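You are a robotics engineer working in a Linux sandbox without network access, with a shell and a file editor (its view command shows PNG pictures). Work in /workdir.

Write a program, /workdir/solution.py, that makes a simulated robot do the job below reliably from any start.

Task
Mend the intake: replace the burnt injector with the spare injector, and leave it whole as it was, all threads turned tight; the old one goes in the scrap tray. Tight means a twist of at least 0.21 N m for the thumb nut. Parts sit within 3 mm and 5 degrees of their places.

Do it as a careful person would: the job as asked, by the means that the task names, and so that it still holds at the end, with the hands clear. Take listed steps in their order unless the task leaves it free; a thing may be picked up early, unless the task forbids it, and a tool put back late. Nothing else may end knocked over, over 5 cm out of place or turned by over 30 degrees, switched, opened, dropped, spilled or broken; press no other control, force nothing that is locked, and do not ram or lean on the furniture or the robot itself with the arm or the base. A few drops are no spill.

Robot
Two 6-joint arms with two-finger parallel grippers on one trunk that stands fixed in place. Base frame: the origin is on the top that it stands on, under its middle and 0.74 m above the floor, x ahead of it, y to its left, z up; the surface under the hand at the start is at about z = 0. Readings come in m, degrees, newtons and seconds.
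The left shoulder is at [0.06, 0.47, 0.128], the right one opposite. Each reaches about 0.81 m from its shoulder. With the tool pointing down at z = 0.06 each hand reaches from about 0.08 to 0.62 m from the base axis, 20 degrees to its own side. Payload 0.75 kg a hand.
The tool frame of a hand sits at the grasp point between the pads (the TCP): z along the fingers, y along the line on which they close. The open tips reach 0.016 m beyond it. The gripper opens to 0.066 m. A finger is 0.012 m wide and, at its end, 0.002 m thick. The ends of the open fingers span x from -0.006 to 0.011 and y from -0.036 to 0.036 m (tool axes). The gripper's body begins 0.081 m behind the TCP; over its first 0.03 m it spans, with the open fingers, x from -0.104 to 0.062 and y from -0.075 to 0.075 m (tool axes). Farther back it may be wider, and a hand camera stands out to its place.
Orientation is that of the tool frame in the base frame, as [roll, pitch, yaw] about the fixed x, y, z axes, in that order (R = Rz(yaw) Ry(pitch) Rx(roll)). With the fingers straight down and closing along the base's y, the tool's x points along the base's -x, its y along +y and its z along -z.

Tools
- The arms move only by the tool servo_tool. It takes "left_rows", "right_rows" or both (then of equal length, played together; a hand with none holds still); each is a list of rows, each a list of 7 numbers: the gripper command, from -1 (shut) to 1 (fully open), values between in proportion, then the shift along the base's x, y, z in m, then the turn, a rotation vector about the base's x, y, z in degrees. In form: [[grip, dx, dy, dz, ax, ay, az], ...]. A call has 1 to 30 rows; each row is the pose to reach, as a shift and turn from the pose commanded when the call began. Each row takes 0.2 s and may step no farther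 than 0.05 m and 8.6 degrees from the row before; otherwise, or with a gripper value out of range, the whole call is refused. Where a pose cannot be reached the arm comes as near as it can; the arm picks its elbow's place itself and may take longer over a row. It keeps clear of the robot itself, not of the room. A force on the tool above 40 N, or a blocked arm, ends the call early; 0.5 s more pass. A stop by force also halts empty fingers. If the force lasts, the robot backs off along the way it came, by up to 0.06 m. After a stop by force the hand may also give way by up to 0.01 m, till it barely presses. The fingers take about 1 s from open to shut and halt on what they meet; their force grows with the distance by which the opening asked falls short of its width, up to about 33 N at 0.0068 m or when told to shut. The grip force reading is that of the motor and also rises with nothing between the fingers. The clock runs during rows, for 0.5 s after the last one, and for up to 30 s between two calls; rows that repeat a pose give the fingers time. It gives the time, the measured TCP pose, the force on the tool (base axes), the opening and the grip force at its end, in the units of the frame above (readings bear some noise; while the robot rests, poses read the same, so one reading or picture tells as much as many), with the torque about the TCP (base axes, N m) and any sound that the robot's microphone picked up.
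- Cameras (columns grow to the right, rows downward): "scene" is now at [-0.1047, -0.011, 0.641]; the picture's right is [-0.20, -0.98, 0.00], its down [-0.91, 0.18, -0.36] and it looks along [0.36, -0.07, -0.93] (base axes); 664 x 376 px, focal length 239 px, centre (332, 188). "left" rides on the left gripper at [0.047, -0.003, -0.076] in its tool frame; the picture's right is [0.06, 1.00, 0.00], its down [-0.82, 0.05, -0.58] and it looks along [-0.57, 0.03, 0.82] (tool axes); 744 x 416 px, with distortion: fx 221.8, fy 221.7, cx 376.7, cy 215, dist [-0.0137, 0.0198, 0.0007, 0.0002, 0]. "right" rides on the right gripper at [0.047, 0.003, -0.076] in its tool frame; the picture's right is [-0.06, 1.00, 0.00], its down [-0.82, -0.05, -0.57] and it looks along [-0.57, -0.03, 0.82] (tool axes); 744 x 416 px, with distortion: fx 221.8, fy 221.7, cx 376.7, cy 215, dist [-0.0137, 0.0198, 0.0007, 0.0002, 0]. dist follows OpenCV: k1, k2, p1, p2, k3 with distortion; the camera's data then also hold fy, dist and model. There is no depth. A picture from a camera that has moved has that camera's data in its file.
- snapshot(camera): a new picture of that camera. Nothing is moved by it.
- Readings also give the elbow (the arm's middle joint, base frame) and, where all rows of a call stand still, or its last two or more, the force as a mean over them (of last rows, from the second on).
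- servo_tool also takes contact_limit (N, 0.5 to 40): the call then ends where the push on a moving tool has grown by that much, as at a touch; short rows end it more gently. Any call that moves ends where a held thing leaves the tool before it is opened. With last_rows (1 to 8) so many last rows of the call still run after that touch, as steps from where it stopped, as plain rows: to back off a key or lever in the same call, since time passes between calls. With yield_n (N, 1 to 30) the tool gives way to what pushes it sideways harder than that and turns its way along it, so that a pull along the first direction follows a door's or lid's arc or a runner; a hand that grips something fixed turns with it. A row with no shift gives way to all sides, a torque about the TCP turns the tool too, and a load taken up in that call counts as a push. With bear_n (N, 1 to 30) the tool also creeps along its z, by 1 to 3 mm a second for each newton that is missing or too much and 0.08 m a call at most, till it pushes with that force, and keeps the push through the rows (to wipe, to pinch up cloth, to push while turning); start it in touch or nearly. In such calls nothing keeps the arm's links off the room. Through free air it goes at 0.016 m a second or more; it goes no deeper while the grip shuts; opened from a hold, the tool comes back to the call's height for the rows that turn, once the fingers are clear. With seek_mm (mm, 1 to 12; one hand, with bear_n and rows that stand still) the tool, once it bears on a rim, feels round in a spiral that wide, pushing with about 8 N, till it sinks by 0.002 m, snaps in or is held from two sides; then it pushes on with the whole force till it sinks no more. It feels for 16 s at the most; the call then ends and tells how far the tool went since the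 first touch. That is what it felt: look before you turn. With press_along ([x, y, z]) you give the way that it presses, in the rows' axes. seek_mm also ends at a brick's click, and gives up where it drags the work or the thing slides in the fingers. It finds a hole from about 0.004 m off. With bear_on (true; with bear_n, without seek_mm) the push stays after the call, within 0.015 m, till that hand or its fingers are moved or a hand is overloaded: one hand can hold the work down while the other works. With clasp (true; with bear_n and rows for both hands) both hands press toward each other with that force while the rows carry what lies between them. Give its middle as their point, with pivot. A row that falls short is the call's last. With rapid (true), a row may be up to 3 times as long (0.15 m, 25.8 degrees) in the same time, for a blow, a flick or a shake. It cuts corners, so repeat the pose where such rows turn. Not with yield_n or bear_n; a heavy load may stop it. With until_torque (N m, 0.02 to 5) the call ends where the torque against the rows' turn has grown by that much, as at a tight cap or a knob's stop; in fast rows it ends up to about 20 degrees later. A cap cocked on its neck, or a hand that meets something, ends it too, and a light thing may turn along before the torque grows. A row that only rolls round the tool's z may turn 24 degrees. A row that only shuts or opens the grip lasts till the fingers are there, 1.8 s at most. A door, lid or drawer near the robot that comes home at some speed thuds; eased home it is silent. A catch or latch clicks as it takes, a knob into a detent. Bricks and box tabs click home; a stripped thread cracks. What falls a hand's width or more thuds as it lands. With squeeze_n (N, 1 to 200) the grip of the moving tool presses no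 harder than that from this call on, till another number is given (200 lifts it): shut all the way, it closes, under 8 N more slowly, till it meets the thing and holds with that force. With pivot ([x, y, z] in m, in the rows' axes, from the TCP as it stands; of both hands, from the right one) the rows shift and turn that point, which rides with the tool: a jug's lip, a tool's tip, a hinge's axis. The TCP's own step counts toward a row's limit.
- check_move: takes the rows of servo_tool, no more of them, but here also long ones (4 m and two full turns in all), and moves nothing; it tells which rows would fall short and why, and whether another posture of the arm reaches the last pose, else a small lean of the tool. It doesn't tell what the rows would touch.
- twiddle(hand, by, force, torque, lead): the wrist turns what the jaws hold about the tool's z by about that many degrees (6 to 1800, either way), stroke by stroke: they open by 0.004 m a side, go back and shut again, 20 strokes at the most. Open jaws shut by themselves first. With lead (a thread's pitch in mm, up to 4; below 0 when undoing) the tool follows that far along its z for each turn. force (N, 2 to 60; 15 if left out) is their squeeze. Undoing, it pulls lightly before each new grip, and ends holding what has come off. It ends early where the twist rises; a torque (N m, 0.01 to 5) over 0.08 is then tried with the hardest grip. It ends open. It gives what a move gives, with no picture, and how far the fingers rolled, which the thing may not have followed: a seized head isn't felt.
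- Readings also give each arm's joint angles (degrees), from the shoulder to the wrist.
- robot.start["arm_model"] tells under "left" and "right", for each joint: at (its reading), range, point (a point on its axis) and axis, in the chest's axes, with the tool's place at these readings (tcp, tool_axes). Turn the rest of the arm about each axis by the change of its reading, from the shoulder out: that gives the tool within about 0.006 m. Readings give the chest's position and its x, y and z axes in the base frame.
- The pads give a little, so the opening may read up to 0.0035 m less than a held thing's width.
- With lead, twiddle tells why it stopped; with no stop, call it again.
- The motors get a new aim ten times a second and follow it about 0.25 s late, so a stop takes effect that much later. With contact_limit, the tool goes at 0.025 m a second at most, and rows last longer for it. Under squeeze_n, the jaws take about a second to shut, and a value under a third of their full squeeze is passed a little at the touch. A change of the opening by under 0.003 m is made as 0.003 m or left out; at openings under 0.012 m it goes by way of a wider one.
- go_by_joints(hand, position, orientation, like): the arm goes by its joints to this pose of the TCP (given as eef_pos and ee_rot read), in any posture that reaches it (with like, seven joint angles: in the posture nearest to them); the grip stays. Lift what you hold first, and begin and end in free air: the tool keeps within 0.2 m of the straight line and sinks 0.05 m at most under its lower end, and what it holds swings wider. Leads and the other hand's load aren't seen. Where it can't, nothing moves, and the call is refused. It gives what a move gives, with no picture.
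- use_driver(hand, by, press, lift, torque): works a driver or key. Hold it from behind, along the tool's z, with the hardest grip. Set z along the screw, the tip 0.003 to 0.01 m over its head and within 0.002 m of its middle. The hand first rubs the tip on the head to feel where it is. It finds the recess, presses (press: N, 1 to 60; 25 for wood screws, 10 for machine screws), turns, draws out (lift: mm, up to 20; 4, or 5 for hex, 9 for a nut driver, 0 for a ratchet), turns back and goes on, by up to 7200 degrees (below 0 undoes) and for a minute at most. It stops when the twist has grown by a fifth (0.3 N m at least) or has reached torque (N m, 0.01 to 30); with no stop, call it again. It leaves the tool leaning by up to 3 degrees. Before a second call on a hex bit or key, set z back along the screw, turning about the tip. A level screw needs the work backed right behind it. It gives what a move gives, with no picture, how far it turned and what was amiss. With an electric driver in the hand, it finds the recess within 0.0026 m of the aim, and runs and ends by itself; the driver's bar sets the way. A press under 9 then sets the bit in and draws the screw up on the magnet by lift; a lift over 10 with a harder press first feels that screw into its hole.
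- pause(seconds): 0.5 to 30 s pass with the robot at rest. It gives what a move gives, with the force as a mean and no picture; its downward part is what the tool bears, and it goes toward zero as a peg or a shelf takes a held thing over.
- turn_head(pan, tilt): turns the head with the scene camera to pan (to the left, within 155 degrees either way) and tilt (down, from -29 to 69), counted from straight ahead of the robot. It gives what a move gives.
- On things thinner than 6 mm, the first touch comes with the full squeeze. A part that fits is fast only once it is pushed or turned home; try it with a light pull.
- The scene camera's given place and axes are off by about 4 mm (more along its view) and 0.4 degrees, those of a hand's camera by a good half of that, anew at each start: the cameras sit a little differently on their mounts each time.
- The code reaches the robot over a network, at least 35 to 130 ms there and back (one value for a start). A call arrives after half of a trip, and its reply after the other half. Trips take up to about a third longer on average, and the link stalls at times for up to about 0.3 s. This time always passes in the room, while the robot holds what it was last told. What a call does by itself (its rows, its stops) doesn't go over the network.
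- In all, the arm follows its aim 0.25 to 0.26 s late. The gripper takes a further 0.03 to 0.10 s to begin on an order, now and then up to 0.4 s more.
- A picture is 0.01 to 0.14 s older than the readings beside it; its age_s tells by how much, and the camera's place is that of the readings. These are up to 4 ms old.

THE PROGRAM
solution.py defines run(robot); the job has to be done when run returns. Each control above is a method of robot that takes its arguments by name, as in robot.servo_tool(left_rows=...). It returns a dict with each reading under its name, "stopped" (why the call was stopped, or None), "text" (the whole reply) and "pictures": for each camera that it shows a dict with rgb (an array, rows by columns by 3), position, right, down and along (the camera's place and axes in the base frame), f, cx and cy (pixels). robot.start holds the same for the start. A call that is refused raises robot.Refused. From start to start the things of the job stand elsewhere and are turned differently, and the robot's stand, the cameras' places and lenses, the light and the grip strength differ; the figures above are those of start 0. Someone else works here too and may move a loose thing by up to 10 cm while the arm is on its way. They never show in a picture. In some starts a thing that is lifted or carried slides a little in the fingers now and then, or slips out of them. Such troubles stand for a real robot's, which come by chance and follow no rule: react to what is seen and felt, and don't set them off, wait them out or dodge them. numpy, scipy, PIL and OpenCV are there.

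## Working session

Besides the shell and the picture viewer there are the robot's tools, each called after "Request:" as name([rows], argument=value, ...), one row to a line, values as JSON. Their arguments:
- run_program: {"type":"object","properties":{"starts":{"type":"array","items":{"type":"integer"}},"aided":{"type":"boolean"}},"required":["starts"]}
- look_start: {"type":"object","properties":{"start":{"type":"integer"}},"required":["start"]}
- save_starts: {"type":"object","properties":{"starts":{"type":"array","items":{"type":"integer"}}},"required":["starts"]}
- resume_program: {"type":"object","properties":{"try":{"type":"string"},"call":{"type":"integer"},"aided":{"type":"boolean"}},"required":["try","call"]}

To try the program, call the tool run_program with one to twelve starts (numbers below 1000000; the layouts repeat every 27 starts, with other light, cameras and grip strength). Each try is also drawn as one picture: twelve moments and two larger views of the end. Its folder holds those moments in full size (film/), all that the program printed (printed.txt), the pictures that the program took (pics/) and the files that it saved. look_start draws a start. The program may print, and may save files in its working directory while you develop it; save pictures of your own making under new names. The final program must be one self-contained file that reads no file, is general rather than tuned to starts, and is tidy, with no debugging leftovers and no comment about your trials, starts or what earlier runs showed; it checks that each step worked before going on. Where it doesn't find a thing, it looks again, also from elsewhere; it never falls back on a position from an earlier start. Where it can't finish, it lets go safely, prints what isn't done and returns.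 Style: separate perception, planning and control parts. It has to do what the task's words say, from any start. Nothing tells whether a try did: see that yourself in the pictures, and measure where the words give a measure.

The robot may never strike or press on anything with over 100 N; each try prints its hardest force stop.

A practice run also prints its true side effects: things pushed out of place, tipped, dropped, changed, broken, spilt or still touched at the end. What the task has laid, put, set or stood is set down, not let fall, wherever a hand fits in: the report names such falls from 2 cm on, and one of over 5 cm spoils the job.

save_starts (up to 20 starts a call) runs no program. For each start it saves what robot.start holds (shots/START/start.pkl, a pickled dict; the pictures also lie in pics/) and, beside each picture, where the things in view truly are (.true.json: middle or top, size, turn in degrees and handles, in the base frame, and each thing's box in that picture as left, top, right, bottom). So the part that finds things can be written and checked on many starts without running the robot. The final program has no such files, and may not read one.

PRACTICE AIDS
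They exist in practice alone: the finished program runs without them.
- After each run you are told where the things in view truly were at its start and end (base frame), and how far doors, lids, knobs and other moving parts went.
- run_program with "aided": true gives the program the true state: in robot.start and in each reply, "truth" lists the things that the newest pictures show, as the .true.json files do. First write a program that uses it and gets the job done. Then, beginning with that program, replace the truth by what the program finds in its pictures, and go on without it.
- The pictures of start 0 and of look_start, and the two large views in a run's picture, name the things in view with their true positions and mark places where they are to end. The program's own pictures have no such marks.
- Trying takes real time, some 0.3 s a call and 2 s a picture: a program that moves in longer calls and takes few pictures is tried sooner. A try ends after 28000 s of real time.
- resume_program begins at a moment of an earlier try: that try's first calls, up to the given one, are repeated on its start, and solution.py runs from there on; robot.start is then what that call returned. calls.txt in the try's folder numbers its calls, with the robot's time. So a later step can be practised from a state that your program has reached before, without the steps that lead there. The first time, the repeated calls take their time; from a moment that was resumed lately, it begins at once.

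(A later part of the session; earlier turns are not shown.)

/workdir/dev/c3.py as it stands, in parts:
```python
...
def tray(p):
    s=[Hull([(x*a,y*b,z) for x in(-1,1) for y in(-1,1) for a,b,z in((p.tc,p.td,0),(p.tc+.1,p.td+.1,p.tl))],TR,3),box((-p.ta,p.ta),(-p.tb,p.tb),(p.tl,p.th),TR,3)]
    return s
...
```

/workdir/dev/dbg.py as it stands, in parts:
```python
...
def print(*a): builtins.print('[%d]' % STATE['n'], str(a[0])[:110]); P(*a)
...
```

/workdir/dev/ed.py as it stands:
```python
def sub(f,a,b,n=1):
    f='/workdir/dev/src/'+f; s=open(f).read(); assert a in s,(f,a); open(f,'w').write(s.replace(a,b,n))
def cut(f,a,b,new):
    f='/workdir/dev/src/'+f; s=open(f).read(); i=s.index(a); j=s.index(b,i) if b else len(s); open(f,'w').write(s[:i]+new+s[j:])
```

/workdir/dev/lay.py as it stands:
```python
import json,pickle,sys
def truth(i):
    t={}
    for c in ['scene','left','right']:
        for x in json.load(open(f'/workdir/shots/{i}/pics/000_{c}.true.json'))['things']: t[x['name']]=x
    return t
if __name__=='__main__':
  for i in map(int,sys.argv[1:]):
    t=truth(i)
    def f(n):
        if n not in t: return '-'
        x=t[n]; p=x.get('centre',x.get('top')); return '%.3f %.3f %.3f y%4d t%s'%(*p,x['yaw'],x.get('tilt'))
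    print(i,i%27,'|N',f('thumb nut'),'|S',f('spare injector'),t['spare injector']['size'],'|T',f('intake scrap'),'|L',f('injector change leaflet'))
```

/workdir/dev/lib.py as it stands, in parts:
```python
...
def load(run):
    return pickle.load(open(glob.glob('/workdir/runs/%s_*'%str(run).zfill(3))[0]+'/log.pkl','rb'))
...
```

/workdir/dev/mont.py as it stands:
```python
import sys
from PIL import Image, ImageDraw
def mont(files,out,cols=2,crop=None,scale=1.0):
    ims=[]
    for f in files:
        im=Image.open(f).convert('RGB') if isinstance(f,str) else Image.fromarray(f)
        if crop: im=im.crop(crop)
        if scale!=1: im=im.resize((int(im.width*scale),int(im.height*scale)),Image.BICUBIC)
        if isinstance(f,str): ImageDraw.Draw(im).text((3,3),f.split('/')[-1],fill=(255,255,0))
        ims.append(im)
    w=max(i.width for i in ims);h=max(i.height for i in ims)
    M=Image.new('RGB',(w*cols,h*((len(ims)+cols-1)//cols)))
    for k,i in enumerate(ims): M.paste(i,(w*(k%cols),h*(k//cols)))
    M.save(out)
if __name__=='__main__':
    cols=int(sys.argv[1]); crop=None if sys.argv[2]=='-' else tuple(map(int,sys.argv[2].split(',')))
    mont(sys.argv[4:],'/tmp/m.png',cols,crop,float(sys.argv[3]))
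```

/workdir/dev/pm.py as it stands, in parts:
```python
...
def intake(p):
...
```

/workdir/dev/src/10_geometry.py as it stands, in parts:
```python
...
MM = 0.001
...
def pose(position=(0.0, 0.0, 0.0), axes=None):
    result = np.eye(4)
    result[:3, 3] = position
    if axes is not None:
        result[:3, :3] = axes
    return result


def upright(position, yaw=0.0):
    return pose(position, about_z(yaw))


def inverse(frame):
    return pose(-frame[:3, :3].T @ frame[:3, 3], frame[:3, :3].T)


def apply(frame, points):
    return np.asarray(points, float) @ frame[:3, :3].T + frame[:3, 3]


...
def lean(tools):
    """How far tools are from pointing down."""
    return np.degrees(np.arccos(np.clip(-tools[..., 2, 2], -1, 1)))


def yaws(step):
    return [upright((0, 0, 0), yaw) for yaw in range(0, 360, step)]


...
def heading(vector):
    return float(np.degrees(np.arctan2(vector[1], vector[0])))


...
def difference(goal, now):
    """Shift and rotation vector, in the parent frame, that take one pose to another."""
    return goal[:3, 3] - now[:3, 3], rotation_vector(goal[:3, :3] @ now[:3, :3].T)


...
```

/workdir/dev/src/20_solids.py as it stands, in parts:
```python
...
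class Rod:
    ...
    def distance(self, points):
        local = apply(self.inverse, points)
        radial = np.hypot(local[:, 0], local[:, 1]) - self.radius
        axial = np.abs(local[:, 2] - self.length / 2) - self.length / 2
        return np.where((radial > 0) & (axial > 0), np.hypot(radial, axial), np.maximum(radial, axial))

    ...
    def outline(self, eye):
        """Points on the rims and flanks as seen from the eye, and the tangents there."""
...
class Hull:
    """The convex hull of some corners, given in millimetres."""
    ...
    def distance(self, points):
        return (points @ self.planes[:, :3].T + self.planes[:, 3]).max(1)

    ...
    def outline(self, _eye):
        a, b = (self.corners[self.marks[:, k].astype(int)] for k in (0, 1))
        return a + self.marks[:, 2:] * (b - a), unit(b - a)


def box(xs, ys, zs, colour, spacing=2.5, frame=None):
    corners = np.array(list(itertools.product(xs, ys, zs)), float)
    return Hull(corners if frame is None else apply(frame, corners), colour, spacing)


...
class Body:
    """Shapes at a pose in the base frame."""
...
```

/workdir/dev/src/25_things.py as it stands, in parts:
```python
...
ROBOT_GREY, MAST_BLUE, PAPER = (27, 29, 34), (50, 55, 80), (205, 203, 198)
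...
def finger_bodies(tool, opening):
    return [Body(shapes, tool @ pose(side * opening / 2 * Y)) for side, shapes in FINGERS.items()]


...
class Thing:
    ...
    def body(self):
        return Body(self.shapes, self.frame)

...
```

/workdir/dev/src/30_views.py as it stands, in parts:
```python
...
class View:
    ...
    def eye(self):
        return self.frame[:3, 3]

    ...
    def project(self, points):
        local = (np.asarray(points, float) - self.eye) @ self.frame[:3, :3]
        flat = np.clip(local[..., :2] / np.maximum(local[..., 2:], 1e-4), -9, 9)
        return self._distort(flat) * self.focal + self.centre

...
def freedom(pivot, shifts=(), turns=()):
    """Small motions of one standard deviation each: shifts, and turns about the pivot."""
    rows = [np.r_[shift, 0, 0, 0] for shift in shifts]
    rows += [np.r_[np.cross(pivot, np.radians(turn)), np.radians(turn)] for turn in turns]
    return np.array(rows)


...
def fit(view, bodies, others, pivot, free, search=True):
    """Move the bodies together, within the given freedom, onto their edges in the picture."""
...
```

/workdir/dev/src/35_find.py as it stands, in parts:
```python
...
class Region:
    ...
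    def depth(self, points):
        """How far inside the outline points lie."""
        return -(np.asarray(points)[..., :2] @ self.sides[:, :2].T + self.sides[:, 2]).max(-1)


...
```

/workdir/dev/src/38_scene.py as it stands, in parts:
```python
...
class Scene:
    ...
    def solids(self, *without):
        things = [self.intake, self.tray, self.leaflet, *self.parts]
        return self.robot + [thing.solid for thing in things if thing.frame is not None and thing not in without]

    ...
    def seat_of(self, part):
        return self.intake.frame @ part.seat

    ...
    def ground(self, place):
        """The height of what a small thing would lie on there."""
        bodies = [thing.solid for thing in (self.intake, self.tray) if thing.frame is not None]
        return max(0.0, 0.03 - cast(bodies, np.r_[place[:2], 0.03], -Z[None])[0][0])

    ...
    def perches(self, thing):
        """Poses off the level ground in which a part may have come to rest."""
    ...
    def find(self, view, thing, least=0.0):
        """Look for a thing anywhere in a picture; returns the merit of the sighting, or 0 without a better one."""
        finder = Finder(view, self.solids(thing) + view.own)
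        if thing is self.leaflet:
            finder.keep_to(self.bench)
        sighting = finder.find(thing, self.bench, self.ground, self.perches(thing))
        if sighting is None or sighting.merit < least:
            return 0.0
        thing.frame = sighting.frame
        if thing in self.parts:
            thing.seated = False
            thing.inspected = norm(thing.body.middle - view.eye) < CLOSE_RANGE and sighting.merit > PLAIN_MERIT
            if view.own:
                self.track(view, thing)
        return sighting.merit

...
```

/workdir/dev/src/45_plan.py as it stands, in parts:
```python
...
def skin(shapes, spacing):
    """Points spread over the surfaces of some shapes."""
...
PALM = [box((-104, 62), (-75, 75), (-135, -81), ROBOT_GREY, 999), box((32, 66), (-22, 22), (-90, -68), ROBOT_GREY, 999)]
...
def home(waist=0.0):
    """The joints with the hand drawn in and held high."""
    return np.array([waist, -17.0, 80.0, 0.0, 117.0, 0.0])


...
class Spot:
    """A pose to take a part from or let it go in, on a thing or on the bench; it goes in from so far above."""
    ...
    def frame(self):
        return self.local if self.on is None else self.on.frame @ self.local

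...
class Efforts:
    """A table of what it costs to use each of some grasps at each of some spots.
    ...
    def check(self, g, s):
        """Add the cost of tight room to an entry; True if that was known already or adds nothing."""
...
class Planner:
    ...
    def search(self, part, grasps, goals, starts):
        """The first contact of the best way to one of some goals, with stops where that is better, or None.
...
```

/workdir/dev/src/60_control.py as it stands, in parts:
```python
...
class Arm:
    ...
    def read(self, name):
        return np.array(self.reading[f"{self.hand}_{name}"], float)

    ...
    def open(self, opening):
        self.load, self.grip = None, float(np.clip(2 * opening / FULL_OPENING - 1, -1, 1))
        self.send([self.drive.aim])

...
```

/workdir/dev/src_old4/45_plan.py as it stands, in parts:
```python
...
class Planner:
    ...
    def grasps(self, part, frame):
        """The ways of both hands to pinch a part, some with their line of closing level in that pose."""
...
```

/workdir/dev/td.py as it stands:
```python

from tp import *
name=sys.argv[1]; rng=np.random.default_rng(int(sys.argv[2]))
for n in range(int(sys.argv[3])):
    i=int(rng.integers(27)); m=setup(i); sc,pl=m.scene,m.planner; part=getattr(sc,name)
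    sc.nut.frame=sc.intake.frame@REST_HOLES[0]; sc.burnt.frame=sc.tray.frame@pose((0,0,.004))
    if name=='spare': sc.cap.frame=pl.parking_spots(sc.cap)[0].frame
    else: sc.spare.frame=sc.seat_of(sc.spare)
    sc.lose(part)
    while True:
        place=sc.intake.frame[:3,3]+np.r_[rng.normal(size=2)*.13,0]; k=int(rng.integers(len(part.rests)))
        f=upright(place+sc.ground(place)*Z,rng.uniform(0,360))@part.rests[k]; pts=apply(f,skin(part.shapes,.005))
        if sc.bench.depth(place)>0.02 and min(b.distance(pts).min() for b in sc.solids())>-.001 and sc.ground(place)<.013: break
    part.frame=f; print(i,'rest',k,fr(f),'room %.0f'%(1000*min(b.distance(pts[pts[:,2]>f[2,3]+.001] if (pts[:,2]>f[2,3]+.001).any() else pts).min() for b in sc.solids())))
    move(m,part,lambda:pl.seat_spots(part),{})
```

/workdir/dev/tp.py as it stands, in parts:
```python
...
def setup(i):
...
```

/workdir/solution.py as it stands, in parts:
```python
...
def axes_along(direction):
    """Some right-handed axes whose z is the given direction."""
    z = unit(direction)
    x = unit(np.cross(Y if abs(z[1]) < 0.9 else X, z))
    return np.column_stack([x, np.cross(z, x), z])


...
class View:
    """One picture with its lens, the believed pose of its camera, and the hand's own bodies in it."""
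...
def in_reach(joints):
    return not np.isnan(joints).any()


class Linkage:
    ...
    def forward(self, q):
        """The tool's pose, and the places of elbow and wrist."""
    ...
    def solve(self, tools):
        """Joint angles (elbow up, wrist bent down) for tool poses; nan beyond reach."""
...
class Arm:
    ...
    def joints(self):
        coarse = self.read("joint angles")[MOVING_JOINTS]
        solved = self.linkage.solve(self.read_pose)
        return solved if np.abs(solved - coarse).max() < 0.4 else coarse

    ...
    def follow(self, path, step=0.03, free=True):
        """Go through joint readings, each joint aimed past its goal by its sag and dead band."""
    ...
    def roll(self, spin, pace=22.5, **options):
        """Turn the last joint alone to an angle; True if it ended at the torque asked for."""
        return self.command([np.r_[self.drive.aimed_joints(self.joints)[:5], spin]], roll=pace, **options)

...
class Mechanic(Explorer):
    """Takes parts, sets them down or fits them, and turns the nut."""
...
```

View /workdir/runs/028_start79/film.png

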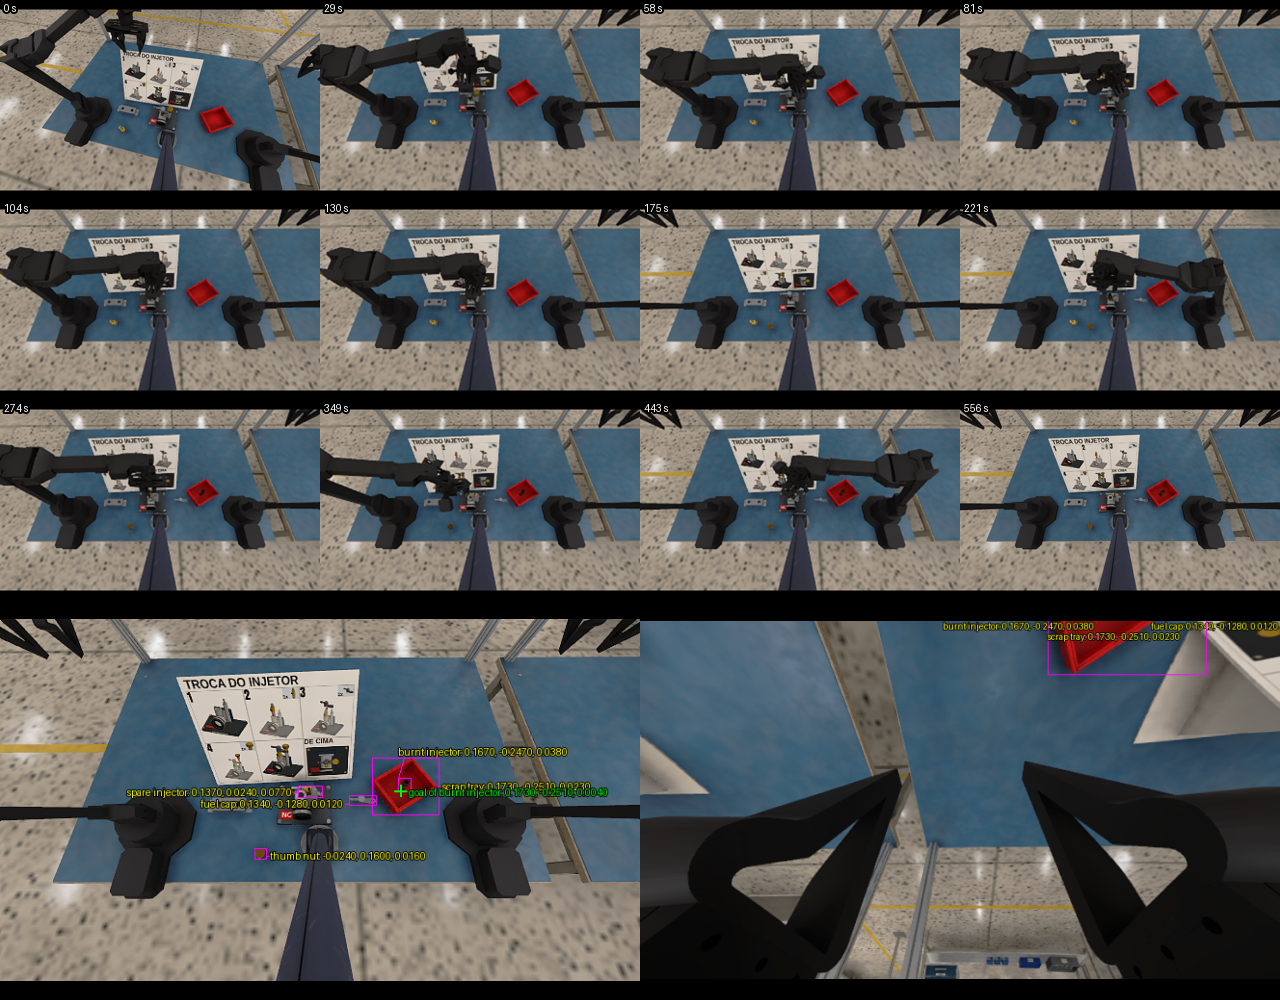

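```bash
cd /workdir/runs && python3 - <<'EOF'
import glob,re
tot=0
for d in sorted(glob.glob('0*')):
    try: T=open(d+'/dbg.txt').read().split('\n')
    except: continue
    tot+=1
    for i,l in enumerate(T):
        if 'slipped' in l and 'Setback' in l:
            inj=any('DROP' in x for x in T[max(0,i-4):i])
            nxt=[x for x in T[i+1:i+14] if 'TRUE' in x]
            prev=[x for x in T[max(0,i-8):i] if re.search('SPOT|press|shut|free|inhand',x)]
            print(d,'INJ' if inj else 'NAT',l[11:70].replace('Setback while trying to ',''),'|',prev[-1][11:22] if prev else '', '|', nxt[0].split('TRUE')[1] if nxt else '')
print(tot)
EOF
```

```text
023_start12 NAT fit the fuel cap: the part slipped  | SPOT [117.3 |  [-66. 190.  11.] y55.0 t88
023_start13 INJ set the fuel cap aside: the part sl |   shut True |  [ 30. 104. 133.] y91.0 t1
023_start7 INJ fit the fuel cap: the part slipped  | SPOT [122.  |  [232. 149.  11.] y3.0 t88
023_start9 INJ fit the fuel cap: the part slipped  | SPOT [111.8 |  [238. 161.  13.] y-142.0 t155
025_start25 NAT set the thumb nut aside: the part s | SPOT [124.8 |  [161. 173.  16.] y164.0 t180
027_start54 NAT set the thumb nut aside: the part s | SPOT [260.  |  [120.  14. 149.] y-9.0 t0
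027_start54 INJ set the fuel cap aside: the part sl | SPOT [260.  |  [238. 229.  13.] y87.0 t155
027_start55 INJ fit the thumb nut: the part slipped |   shut True |  [271.  11.  16.] y60.0 t180
027_start56 INJ set the fuel cap aside: the part sl |   inhand Tr |  [ 166. -300.   12.] y-135.0 t0
027_start57 INJ set the thumb nut aside: the part s | SPOT [260.  |  [373. 165.  16.] y19.0 t180
027_start59 INJ fit the fuel cap: the part slipped  | SPOT [ 380. |  [ 383. -280.   13.] y-47.0 t5
027_start61 INJ undo the thumb nut: the part slippe |   free True |  [120.  14. 149.] y-9.0 t0
027_start62 INJ undo the thumb nut: the part slippe |   free True |  [120. -36. 149.] y-8.0 t0
027_start63 INJ set the fuel cap aside: the part sl |   shut True |  [120.  45. 133.] y-88.0 t1
027_start64 INJ set the fuel cap aside: the part sl | SPOT [140.  |  [124.  86.  12.] y-3.0 t0
027_start65 INJ set the fuel cap aside: the part sl | SPOT [180.  |  [142. 139.  12.] y31.0 t0
027_start65 NAT fit the thumb nut: the part slipped | SPOT [111.9 |  [ 62. 164.  12.] y44.0 t73
027_start69 INJ fit the thumb nut: the part slipped | SPOT [120.7 |  [313. -87.  14.] y0.0 t90
027_start71 INJ fit the fuel cap: the part slipped  |   shut True |  [235. 180.  12.] y-113.0 t0
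028_start72 INJ put the burnt injector in the tray: |   shut True |  [113.  50. 100.] y-86.0 t0
028_start74 INJ put the burnt injector in the tray: |   inhand Tr |  [ 104. -204.   38.] y-77.0 t0
028_start75 INJ fit the spare injector: the part sl | SPOT [125.4 |  [-29. 157.   9.] y-144.0 t90
028_start76 INJ fit the spare injector: the part sl | SPOT [117.3 |  [ 47. 171.   9.] y-95.0 t90
028_start78 INJ put the burnt injector in the tray: |   shut True |  [113. -50. 100.] y-90.0 t1
028_start79 INJ fit the spare injector: the part sl |   inhand Tr |  [137.  24.  77.] y-18.0 t67
028_start83 NAT undo the thumb nut: the part slippe |   free True |  [120. -86. 149.] y-13.0 t0
028_start83 INJ put the burnt injector in the tray: |   shut True |  [105. -49. 112.] y-90.0 t16
028_start84 INJ fit the spare injector: the part sl | SPOT [381.  |  [428. -38.  11.] y133.0 t90
028_start86 INJ put the burnt injector in the tray: | SPOT [401.1 |  [582.  43.   9.] y-13.0 t90
028_start91 INJ put the burnt injector in the tray: |   inhand Fa |  [140. 266.  13.] y165.0 t90
028_start94 INJ put the burnt injector in the tray: |   inhand Tr |  [123. 253.  13.] y153.0 t90
60
```

```bash
cd /workdir/dev && cat > /tmp/e.py <<'EOF'
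import sys; sys.path.insert(0,'/workdir/dev')
from ed import *
sub('38_scene.py','''        sighting = finder.find(thing, self.bench, self.ground, self.perches(thing))
''','''        ground = self.ground if thing in self.parts else lambda _place: 0.0
        sighting = finder.find(thing, self.bench, ground, self.perches(thing))
''')
EOF
python3 /tmp/e.py; export OMP_NUM_THREADS=1 OPENBLAS_NUM_THREADS=1; (timeout 550 python3 td.py spare 1 60 > /tmp/a.txt 2>&1 & timeout 550 python3 td.py cap 2 60 > /tmp/b.txt 2>&1; wait); for f in /tmp/a.txt /tmp/b.txt; do grep -c "rest" $f; grep -B1 -E "IMPOSSIBLE|ENDLESS|NOROUTE|Error" $f; done
```

```text
60
15 rest 0 [-73.  36.   0.] y88 t0 room -8
    spare injector  left  w12+13 lean 45 yaw  148 -> [220. 200.   0.] y-135 t0 lean 45 STOP routes 5/369 NOROUTE 1.4+0.5+1.1s
--
17 rest 2 [ 145. -162.   14.] y23 t90 room -8
    spare injector IMPOSSIBLE at [ 145. -162.   14.] y23 t90 0.6s
--
10 rest 1 [-167.  328.   10.] y92 t90 room -8
    spare injector IMPOSSIBLE at [-167.  328.   10.] y92 t90 0.5s
8 rest 1 [-14.  87.  10.] y-58 t90 room -8
    spare injector IMPOSSIBLE at [-14.  87.  10.] y-58 t90 0.9s
--
13 rest 1 [-47. -37.  10.] y45 t90 room -8
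    spare injector IMPOSSIBLE at [-47. -37.  10.] y45 t90 1.0s
--
16 rest 1 [ 32. -53.  10.] y-13 t90 room -8
    spare injector IMPOSSIBLE at [ 32. -53.  10.] y-13 t90 0.9s
--
14 rest 1 [  89. -123.   22.] y-155 t90 room -8
    spare injector IMPOSSIBLE at [  89. -123.   22.] y-155 t90 0.9s
18 rest 2 [63. 23. 22.] y-176 t90 room -8
    spare injector IMPOSSIBLE at [63. 23. 22.] y-176 t90 0.6s
--
9 rest 1 [-26.  62.  10.] y104 t90 room -8
    spare injector IMPOSSIBLE at [-26.  62.  10.] y104 t90 1.0s
--
24 rest 1 [ 90. -76.  22.] y-35 t90 room -8
    spare injector IMPOSSIBLE at [ 90. -76.  22.] y-35 t90 1.0s
--
1 rest 2 [-34.  71.  10.] y-75 t90 room -8
    spare injector IMPOSSIBLE at [-34.  71.  10.] y-75 t90 0.9s
--
6 rest 1 [ 264. -165.   10.] y-110 t90 room -8
    spare injector IMPOSSIBLE at [ 264. -165.   10.] y-110 t90 0.8s
8 rest 2 [225.  33.  10.] y157 t90 room -8
    spare injector IMPOSSIBLE at [225.  33.  10.] y157 t90 0.9s
43
13 rest 4 [ 83. -31.  23.] y170 t180 room -9
    fuel cap IMPOSSIBLE at [ 83. -31.  23.] y170 t180 4.9s
--
16 rest 2 [ -27. -105.   11.] y-139 t90 room -8
    fuel cap IMPOSSIBLE at [ -27. -105.   11.] y-139 t90 3.4s
--
26 rest 4 [205.  39.  23.] y-155 t180 room -9
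    fuel cap IMPOSSIBLE at [205.  39.  23.] y-155 t180 3.4s
--
2 rest 0 [-56.  48.   0.] y177 t0 room -9
    fuel cap IMPOSSIBLE at [-56.  48.   0.] y177 t0 4.5s
--
21 rest 4 [96. -8. 35.] y73 t180 room -9
    fuel cap IMPOSSIBLE at [96. -8. 35.] y73 t180 3.8s
--
15 rest 4 [159.   5.  35.] y117 t180 room -9
    fuel cap IMPOSSIBLE at [159.   5.  35.] y117 t180 3.7s
```

```bash
cd /workdir/dev && cat > ti.py <<'EOF'
from tp import *
def cases(name,seed,count):
    rng=np.random.default_rng(seed); out=[]
    for n in range(count):
        i=int(rng.integers(27)); m=SET(i); sc,pl=m.scene,m.planner; part=prep(m,name)
        while True:
            place=sc.intake.frame[:3,3]+np.r_[rng.normal(size=2)*.13,0]; k=int(rng.integers(len(part.rests)))
            if name=='spare': k=int(rng.integers(1,3))
            f=upright(place+sc.ground(place)*Z,rng.uniform(0,360))@part.rests[k]; pts=apply(f,skin(part.shapes,.005))
            if sc.bench.depth(place)>0.02 and min(b.distance(pts).min() for b in sc.solids())>-.001 and sc.ground(place)<.013: break
        out.append((i,k,f))
    return out
_S={}
def SET(i):
    if i not in _S: _S[i]=setup(i)
    return _S[i]
def prep(m,name):
    sc,pl=m.scene,m.planner; part=getattr(sc,name)
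    for p in sc.parts: p.frame=None
    sc.burnt.frame=sc.tray.frame@pose((0,0,.004))
    if name!='spare': sc.spare.frame=sc.seat_of(sc.spare)
    if name=='nut': sc.cap.frame=sc.seat_of(sc.cap)
    pl.postures=lambda:{h:home() for h in pl.hands}
    return part
def can(m,part,f):
    pl=m.planner; part.frame=f
    levelled = part.frame @ upright((0, 0, 0), heading(part.frame[2]) + 90)
    poses = [levelled @ yaw for yaw in yaws(30)] if part.round else [part.frame]
    e=Efforts(pl,pl.grasps[part],[Spot(p,entry=part.entry) for p in poses],m.scene.solids(part))
    for _ in range(3000):
        g,s=np.unravel_index(e.costs.argmin(),e.costs.shape)
        if e.costs[g,s]==np.inf: return None
        if e.check(g,s): return lean(poses[s]@e.grasps[g].frame)
if __name__=='__main__':
    bad=[]
    for name in sys.argv[1:]:
        C=cases(name,1,120); n=0
        for i,k,f in C:
            m=SET(i); part=prep(m,name)
            if can(m,part,f) is None: bad.append((name,i,k,f)); n+=1
        print(name,n,'of',len(C),flush=True)
    pickle.dump(bad,open('/tmp/bad_%s.pkl'%sys.argv[1],'wb'))
EOF
export OMP_NUM_THREADS=1 OPENBLAS_NUM_THREADS=1; (timeout 550 python3 ti.py spare nut > /tmp/a.txt 2>&1 & timeout 550 python3 ti.py cap > /tmp/b.txt 2>&1; wait); cat /tmp/a.txt /tmp/b.txt
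```

```text
spare 24 of 120
nut 18 of 120
cap 4 of 120
```

```bash
cd /workdir/dev && cat > ti2.py <<'EOF'
from ti import *
import tp
bad=pickle.load(open('/tmp/bad_spare.pkl','rb'))+pickle.load(open('/tmp/bad_cap.pkl','rb'))
for name,i,k,f in bad:
    m=SET(i); part=prep(m,name); sc=m.scene; part.frame=f; mid=part.body.middle
    names=['mast','foot','foot']+[t.name for t in [sc.intake,sc.tray,sc.leaflet,*sc.parts] if t.frame is not None and t is not part]
    d=[b.distance(apply(f,skin(part.shapes,.005))+.004*Z).min() for b in sc.solids(part)]
    near=[(n,round(x*1000)) for n,x in zip(names,d) if x<.06]
    free=[]
    for j,n in enumerate(names):
        if d[j]<.15:
            old=sc.solids; sol=old(part); sc.solids=lambda *a:[b for q,b in enumerate(sol) if q!=j]
            if can(m,part,f) is not None: free.append(n)
            del sc.solids
    print(name,i,k,np.round(mid*1000),'loc',np.round(apply(inverse(sc.intake.frame),mid)*1000),near,'freed by',free,flush=True)
EOF
export OMP_NUM_THREADS=1; timeout 550 python3 ti2.py
```

```text
spare 15 1 [ 24. -98.  10.] loc [ -96. -148.   10.] [('mast', 38), ('intake', 46)] freed by ['mast', 'intake']
spare 9 2 [-53. -67.  10.] loc [-173. -117.   10.] [('mast', 24)] freed by ['mast', 'scrap tray']
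spare 5 1 [336. -88.  22.] loc [ 44. -62.  22.] [('intake', 4), ('leaflet', 20)] freed by ['intake', 'leaflet']
spare 2 1 [  -2. -128.   10.] loc [-122.  -78.   10.] [('mast', 54), ('intake', 34), ('scrap tray', 1), ('burnt injector', 48)] freed by ['mast', 'scrap tray']
spare 25 2 [198. -63.  10.] loc [  78. -113.   10.] [('intake', 11), ('scrap tray', 44), ('leaflet', 1)] freed by ['leaflet']
spare 24 1 [ 27. -74.  22.] loc [-93. -24.  22.] [('mast', 4), ('intake', 8), ('scrap tray', 43)] freed by ['mast', 'intake']
spare 18 1 [ 54. -65.  10.] loc [ -66. -115.   10.] [('mast', 10), ('intake', 10), ('scrap tray', 12), ('burnt injector', 51)] freed by []
spare 7 1 [207.  21.  10.] loc [ 87. -29.  10.] [('intake', 4), ('leaflet', 25)] freed by ['intake', 'leaflet']
spare 6 2 [232. -30.  10.] loc [112.  20.  10.] [('intake', 26), ('leaflet', 3)] freed by ['leaflet']
spare 22 2 [231.  44.  10.] loc [111.  94.  10.] [('intake', 22), ('leaflet', 11)] freed by ['intake', 'leaflet']
spare 26 2 [213.  -6.  10.] loc [ 93. -56.  10.] [('intake', 0), ('leaflet', 48)] freed by ['intake', 'leaflet']
spare 10 2 [-81. 125.  10.] loc [111. -25.  10.] [('intake', 22), ('leaflet', 13)] freed by ['leaflet']
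spare 22 2 [  14. -101.   10.] loc [-106.  -51.   10.] [('mast', 39), ('intake', 10), ('scrap tray', 47)] freed by ['mast', 'intake']
spare 0 2 [ 6. 74. 10.] loc [-114.   24.   10.] [('mast', 11), ('intake', 24)] freed by ['mast']
spare 5 2 [489.  16.  10.] loc [-109. -166.   10.] [] freed by ['intake']
spare 12 1 [-94.  35.  10.] loc [-214.  -15.   10.] [('mast', 25)] freed by ['mast']
spare 20 2 [-75.  78.  10.] loc [-195.   28.   10.] [('mast', 33)] freed by ['mast']
spare 18 2 [572.  54.  10.] loc [452.   4.  10.] [] freed by ['leaflet']
spare 16 1 [243. -52.  10.] loc [123.  -2.  10.] [('intake', 30), ('leaflet', 13)] freed by ['intake', 'leaflet']
spare 7 1 [101. -63.  10.] loc [ -19. -113.   10.] [('mast', 33), ('intake', 17)] freed by ['mast', 'intake']
spare 4 2 [159. -15.  22.] loc [ 39. -65.  22.] [('intake', 2), ('scrap tray', 34)] freed by ['intake', 'scrap tray']
spare 5 1 [366. -23.  10.] loc [  14. -127.   10.] [('intake', 11), ('leaflet', 43)] freed by ['intake', 'leaflet']
spare 0 1 [-59.  88.  10.] loc [-179.   38.   10.] [('mast', 32)] freed by ['mast']
spare 21 1 [206.  75.  22.] loc [86. 25. 22.] [('intake', 2), ('leaflet', 12)] freed by ['intake', 'leaflet']
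nut 22 0 [ 208. -133.   26.] loc [ 88. -83.  26.] [('intake', 13), ('leaflet', 2)] freed by ['leaflet']
nut 15 3 [65. 20. 17.] loc [-55. -30.  17.] [('mast', 2), ('intake', -1), ('spare injector', 52)] freed by ['mast']
nut 14 2 [-52.  44.  14.] loc [-172.   94.   14.] [('mast', 1)] freed by ['mast']
nut 21 1 [478. 184.  15.] loc [358. 134.  15.] [('leaflet', 52)] freed by ['leaflet']
nut 22 2 [ 168. -255.   14.] loc [  48. -205.   14.] [('scrap tray', 16)] freed by ['scrap tray', 'leaflet']
nut 9 2 [-1. 69. 14.] loc [-121.   19.   14.] [('mast', 2), ('intake', 53)] freed by ['mast']
nut 10 3 [-89.  19.   5.] loc [119.  81.   5.] [('mast', 25), ('intake', 40), ('leaflet', 3)] freed by ['mast', 'leaflet']
nut 0 2 [187.  52.  26.] loc [67.  2. 26.] [('intake', 2), ('leaflet', 55), ('spare injector', 56)] freed by ['leaflet']
nut 13 3 [48. 62. 17.] loc [-18.  38.  17.] [('mast', 13), ('intake', 4), ('spare injector', 34)] freed by ['intake']
nut 21 1 [228.  45.  15.] loc [108.  -5.  15.] [('intake', 16), ('leaflet', 11)] freed by ['leaflet']
nut 5 1 [ 77. -92.  15.] loc [303. -58.  15.] [('mast', 57), ('leaflet', 8)] freed by ['leaflet']
nut 12 1 [152. -64.  15.] loc [  32. -114.   15.] [('intake', 11), ('leaflet', 37)] freed by ['leaflet']
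nut 25 1 [173. -57.  15.] loc [  53. -107.   15.] [('intake', 7), ('leaflet', 13)] freed by ['leaflet']
nut 8 2 [116.  32.  26.] loc [-4. 32. 26.] [('intake', -2), ('spare injector', 31)] freed by []
nut 22 2 [  76. -208.   18.] loc [ -44. -158.   18.] [('scrap tray', 3), ('burnt injector', 6)] freed by ['scrap tray', 'burnt injector']
nut 25 3 [ 68. -23.  17.] loc [-52. -73.  17.] [('mast', 5), ('intake', 4)] freed by ['mast']
```

```bash
cd /workdir/dev && cat > /tmp/g.py <<'EOF'

def run(robot):
    import pickle
    m = Mechanic(robot); out = []
    for arm in m.arms.values():
        arm.follow([np.r_[arm.joints[0], home()[1:5], arm.joints[5]], home()])
    arm = m.arms['left']; other = m.arms['right']
    robot.turn_head(pan=0, tilt=69)
    def shot(tag, cam='scene'):
        v = View(robot.snapshot(camera=cam)['pictures'][cam])
        out.append(dict(tag=tag, rgb=v.rgb, frame=v.frame, focal=v.focal, centre=v.centre, lens=v.lens, tool=arm.read_pose, opening=arm.opening, joints=arm.joints))
    base = pose((0.08, -0.08, 0.38), axes_along((0, -1, -0.15)))
    q = arm.linkage.solve(base); print(q)
    q[3] = 0
    for spin in (0, 90, -90, 45):
        arm.follow([np.r_[q[:5], spin]]); shot('side %d' % spin)
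    arm.open(0.03)
    arm.follow([np.r_[q[:5], 0]]); shot('side 0 narrow')
    for pitch in (-80,):
        for spin in (0, 180):
            q2 = np.r_[q[0], q[1] + 20, q[2] - 5, 0, pitch, spin * 0.9]; print(arm.linkage.forward(q2)[0][:3, 3])
    q3 = other.linkage.solve(pose((0.08, -0.2, 0.36), axes_along((0, 1, -0.05)))); print(q3)
    arm.follow([np.r_[q[0], q[1] - 25, q[2] + 25, q[3:5], 0]])
    if in_reach(q3):
        q3[3] = 0; q3[5] = 0
        other.follow([q3])
        for spin in (0, 90):
            arm.roll(spin); shot('front %d' % spin, 'right')
    pickle.dump(out, open('g.pkl', 'wb'))
EOF
cat src/[1-6]*.py /tmp/g.py > ../solution.py; python3 - <<'EOF'
import sys; sys.path.insert(0,'/workdir/dev')
from tp import *
m=setup(0); a=m.arms['left']; o=m.arms['right']
base = pose((0.08, -0.08, 0.38), axes_along((0, -1, -0.15))); q=a.linkage.solve(base); print(q, a.linkage.hand, a.linkage.upper,a.linkage.fore, a.linkage.limits)
print(a.linkage.forward(np.r_[q[0], q[1] - 25, q[2] + 25, 0,q[4], 0])[0])
q3 = o.linkage.solve(pose((0.08, -0.2, 0.36), axes_along((0, 1, -0.05)))); print(q3)
EOF
```

```text
[ 86.77  -1.12  94.89  33.88   5.74 -34.22] 0.19974526277236213 0.3059267559400452 0.2999617642300432 [[-175.  175.]
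 [-104.   70.]
 [   2.  178.]
 [-175.  175.]
 [-105.  126.]
 [-175.  175.]]
[[-0.01  1.    0.06  0.08]
 [ 0.17  0.06 -0.98  0.05]
 [-0.99  0.   -0.17  0.37]
 [ 0.    0.    0.    1.  ]]
[ 74.24 -58.53 141.96  59.51  18.35 121.  ]
```

```bash
cd /workdir/dev && sed -i 's/(0.08, -0.08, 0.38)/(0.07, -0.09, 0.42)/; s/(0.08, -0.2, 0.36)/(0.07, -0.14, 0.36)/' /tmp/g.py && cat src/[1-6]*.py /tmp/g.py > ../solution.py
```

```text
(no output)
```

Request:
run_program(starts=[0], aided=true)

```text
start 0: the program ran to its end; ended at 42 s after 22 calls; force stops 0; side effects: none; picture: runs/029_start0/film.png
truly, at the start (base frame, m): spare injector middle [0.078, 0.173, 0.034], turned 44.0 degrees; fuel cap middle [0.12, 0.045, 0.133], turned -90.0 degrees; thumb nut middle [0.12, 0.014, 0.143], turned -90.0 degrees; burnt injector middle [0.113, 0.05, 0.1], turned -90.0 degrees; intake scrap top [0.122, -0.172, 0.004], turned -54.0 degrees; injector change leaflet middle [0.347, 0.034, 0.133], turned -90.0 degrees
truly, at the end (base frame, m): spare injector middle [0.078, 0.173, 0.034], turned 44.0 degrees; fuel cap middle [0.12, 0.045, 0.133], turned -90.0 degrees; thumb nut middle [0.12, 0.014, 0.143], turned -90.0 degrees; burnt injector middle [0.113, 0.05, 0.1], turned -90.0 degrees; intake scrap top [0.122, -0.172, 0.004], turned -54.0 degrees; scrap tray middle [0.122, -0.172, 0.023], turned -54.0 degrees; injector change leaflet middle [0.347, 0.034, 0.133], turned -90.0 degrees
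[88.43546886  0.74102494 85.02284229  6.96692761 12.86187585 -7.02591836]
[ 0.07450183 -0.05728848  0.51847116]
[ 0.07450183 -0.05728848  0.51847116]
[ 85.66239056 -44.7370269  137.26836877  85.53059224   4.34542659
  94.26521663]
```

```bash
cd /workdir/dev && cat > gv.py <<'EOF'
from lib import *
G=pickle.load(open('/workdir/runs/029_start0/g.pkl','rb'))
def view(l):
    v=View.__new__(View); v.rgb=l['rgb']; v.frame=l['frame']; v.focal=l['focal']; v.centre=l['centre']; v.lens=l['lens']; v.size=np.array(v.rgb.shape[1::-1]); v._blurred={}; return v
def draw(l,shapes,S=2.4,half=(150,105),corr=np.eye(4)):
    v=view(l); tool=corr@l['tool']; c=v.project(apply(tool,(0,0,-.09))).astype(int); x0,y0=max(0,c[0]-half[0]),max(0,c[1]-half[1])
    im=np.zeros((2*half[1],2*half[0],3),np.uint8); crop=v.rgb[y0:y0+2*half[1],x0:x0+2*half[0]]; im[:crop.shape[0],:crop.shape[1]]=crop
    im=np.uint8(255*(im/255.)**0.5); im=cv2.resize(im,None,fx=S,fy=S,interpolation=cv2.INTER_CUBIC)
    for b in [Body(shapes,tool),*finger_bodies(tool,l['opening'])]:
        for s in b.shapes:
            if isinstance(s,Hull):
                s2=Hull(s.corners/MM,(0,0,0),2.5); p=s2.outline(None)[0]
            else: p=s.outline(apply(inverse(b.frame),v.eye))[0]
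            for q in (v.project(apply(b.frame,p))-[x0,y0]+.5)*S: cv2.circle(im,tuple(map(int,q)),0,(0,255,0) if b.shapes is shapes else (255,0,0),-1)
    cv2.putText(im,l['tag'],(5,18),0,.6,(255,255,0),2); return im
if __name__=='__main__':
    ims=[draw(l,PALM) for l in G]
    ims=[ims[k] for k in (0,1,2,3,5,6)]
    cv2.imwrite('/tmp/g.png',np.vstack([np.hstack(ims[k:k+2]) for k in (0,2,4)])[...,::-1])
EOF
python3 gv.py
```

```text
(no output)
```

View /tmp/g.png

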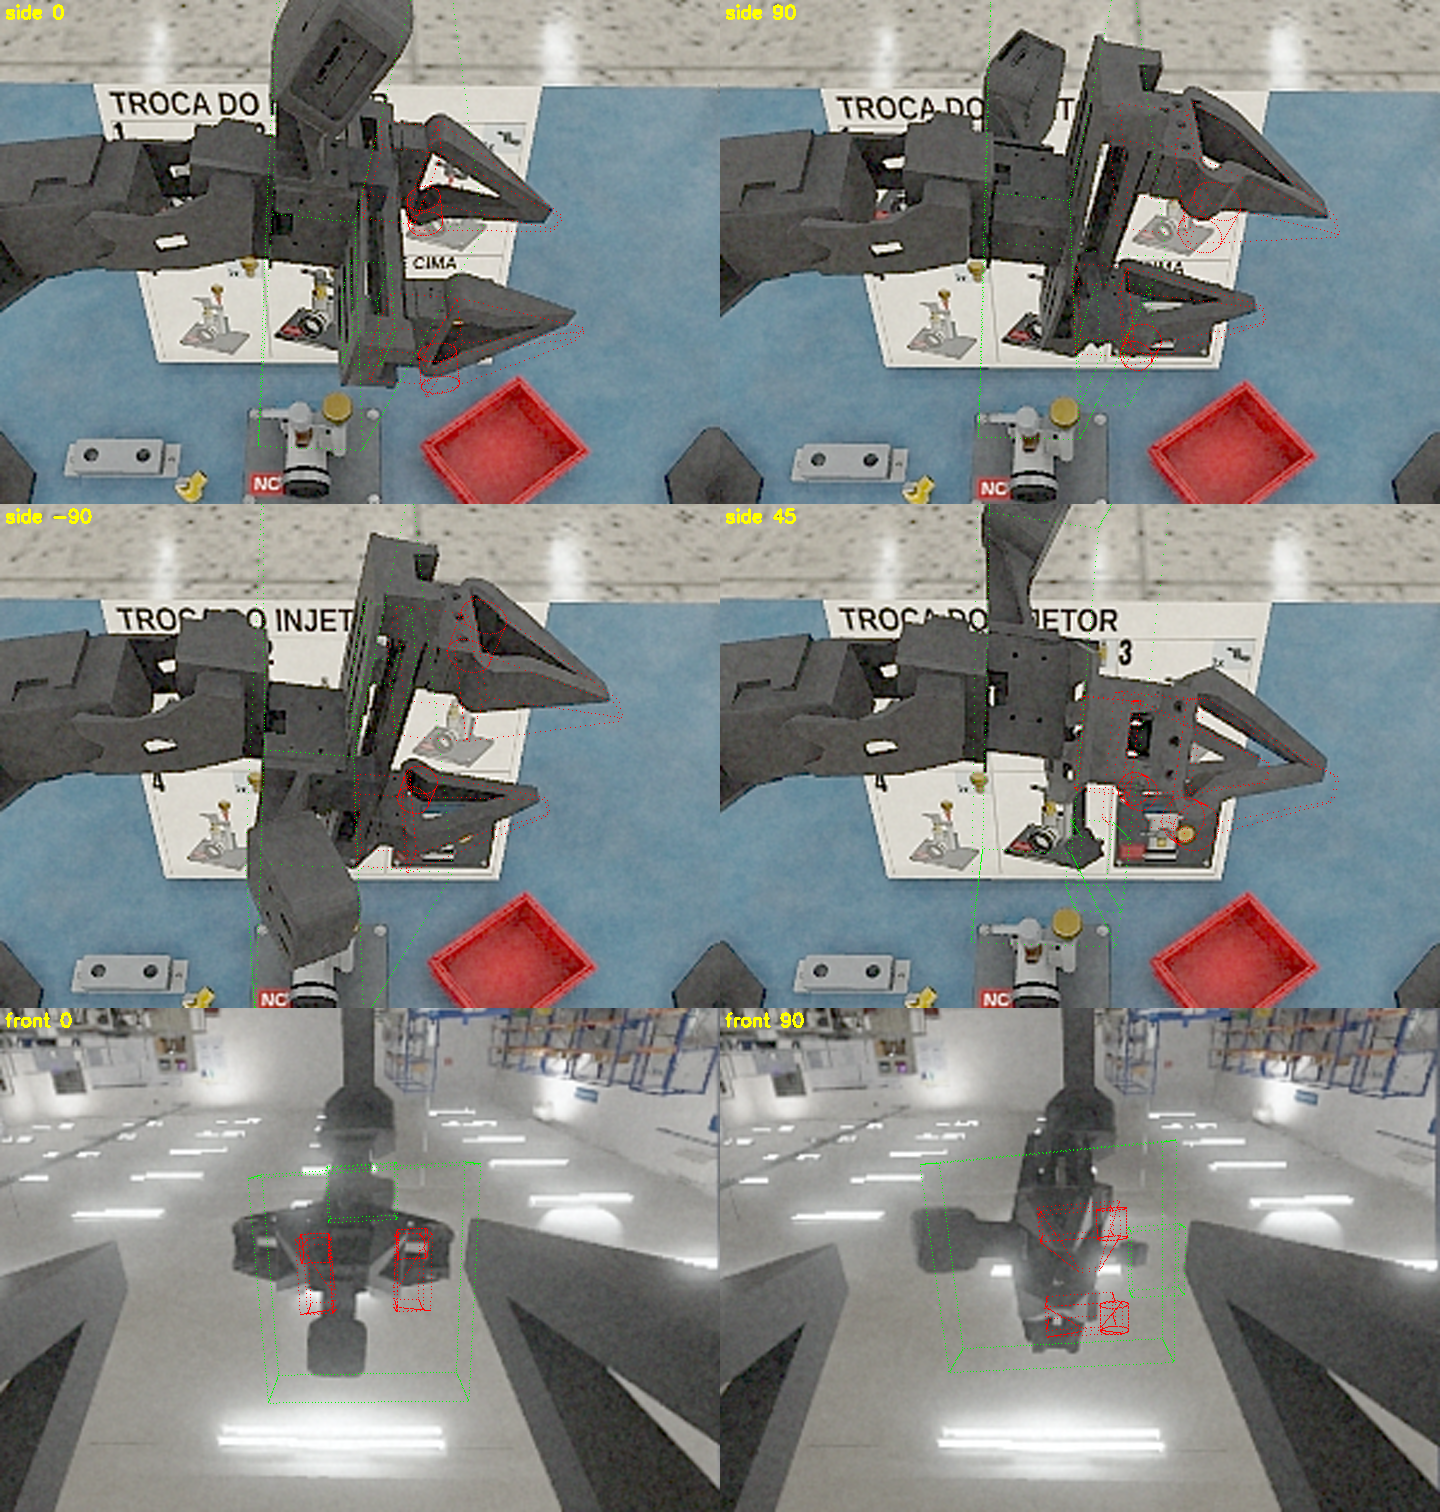

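```bash
cd /workdir/dev && cat > gv2.py <<'EOF'
from gv import *
from scipy.optimize import least_squares
def raw(l,S=4,half=(110,105)):
    v=view(l); tool=l['tool']; c=v.project(apply(tool,(0,0,-.075))).astype(int); x0,y0=max(0,c[0]-half[0]),max(0,c[1]-half[1]-10)
    im=np.zeros((2*half[1],2*half[0],3),np.uint8); crop=v.rgb[y0:y0+2*half[1],x0:x0+2*half[0]]; im[:crop.shape[0],:crop.shape[1]]=crop
    return cv2.resize(np.uint8(255*(im/255.)**0.5),None,fx=S,fy=S,interpolation=cv2.INTER_CUBIC),(x0,y0),v
NEW=[box((-20,20),(-76,76),(-107,-81),ROBOT_GREY,2), box((-106,-20),(-23,23),(-145,-95),ROBOT_GREY,2), box((20,64),(-12,12),(-100,-78),ROBOT_GREY,2), box((-30,20),(-30,30),(-145,-107),ROBOT_GREY,2)]
def corrected(l):
    v=view(l); v.own=[]; tool=l['tool']; best=None
    bodies=finger_bodies(tool,l['opening'])
    p=apply(tool,(0,0,-.05))
    m=fit(v,bodies,[Body(NEW,tool)],p,freedom(p,5*MM*np.eye(3),2*np.eye(3)))
    print(l['tag'],m.share,m.count,difference(m.motion@tool,tool)); return m.motion
if __name__=='__main__':
    ims=[draw(l,NEW,corr=corrected(l)) for l in G]
    ims=[ims[k] for k in (0,1,2,3,5,6)]
    cv2.imwrite('/tmp/g.png',np.vstack([np.hstack(ims[k:k+2]) for k in (0,2,4)])[...,::-1])
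EOF
python3 gv2.py
```

```text
side 0 0.7856549300545731 184 (array([ 0.01,  0.  , -0.  ]), array([3.39, 2.46, 1.29]))
side 90 0.6704644802230633 200 (array([0.01, 0.  , 0.  ]), array([2.62, 3.56, 0.1 ]))
side -90 0.6959432137346037 204 (array([0.01, 0.  , 0.  ]), array([2.4 , 3.33, 1.85]))
side 45 0.6584402042405507 101 (array([0.01, 0.  , 0.  ]), array([ 3.26,  2.31, -0.38]))
side 0 narrow 0.7311252985817064 160 (array([0.01, 0.  , 0.  ]), array([3.47, 1.59, 1.25]))
front 0 0.17371794782224134 39 (array([ 0.  ,  0.  , -0.01]), array([ 0.02, -0.32, -0.09]))
front 90 0.13084616689439274 40 (array([ 0., -0.,  0.]), array([ 0.02, -0.21, -0.03]))
```

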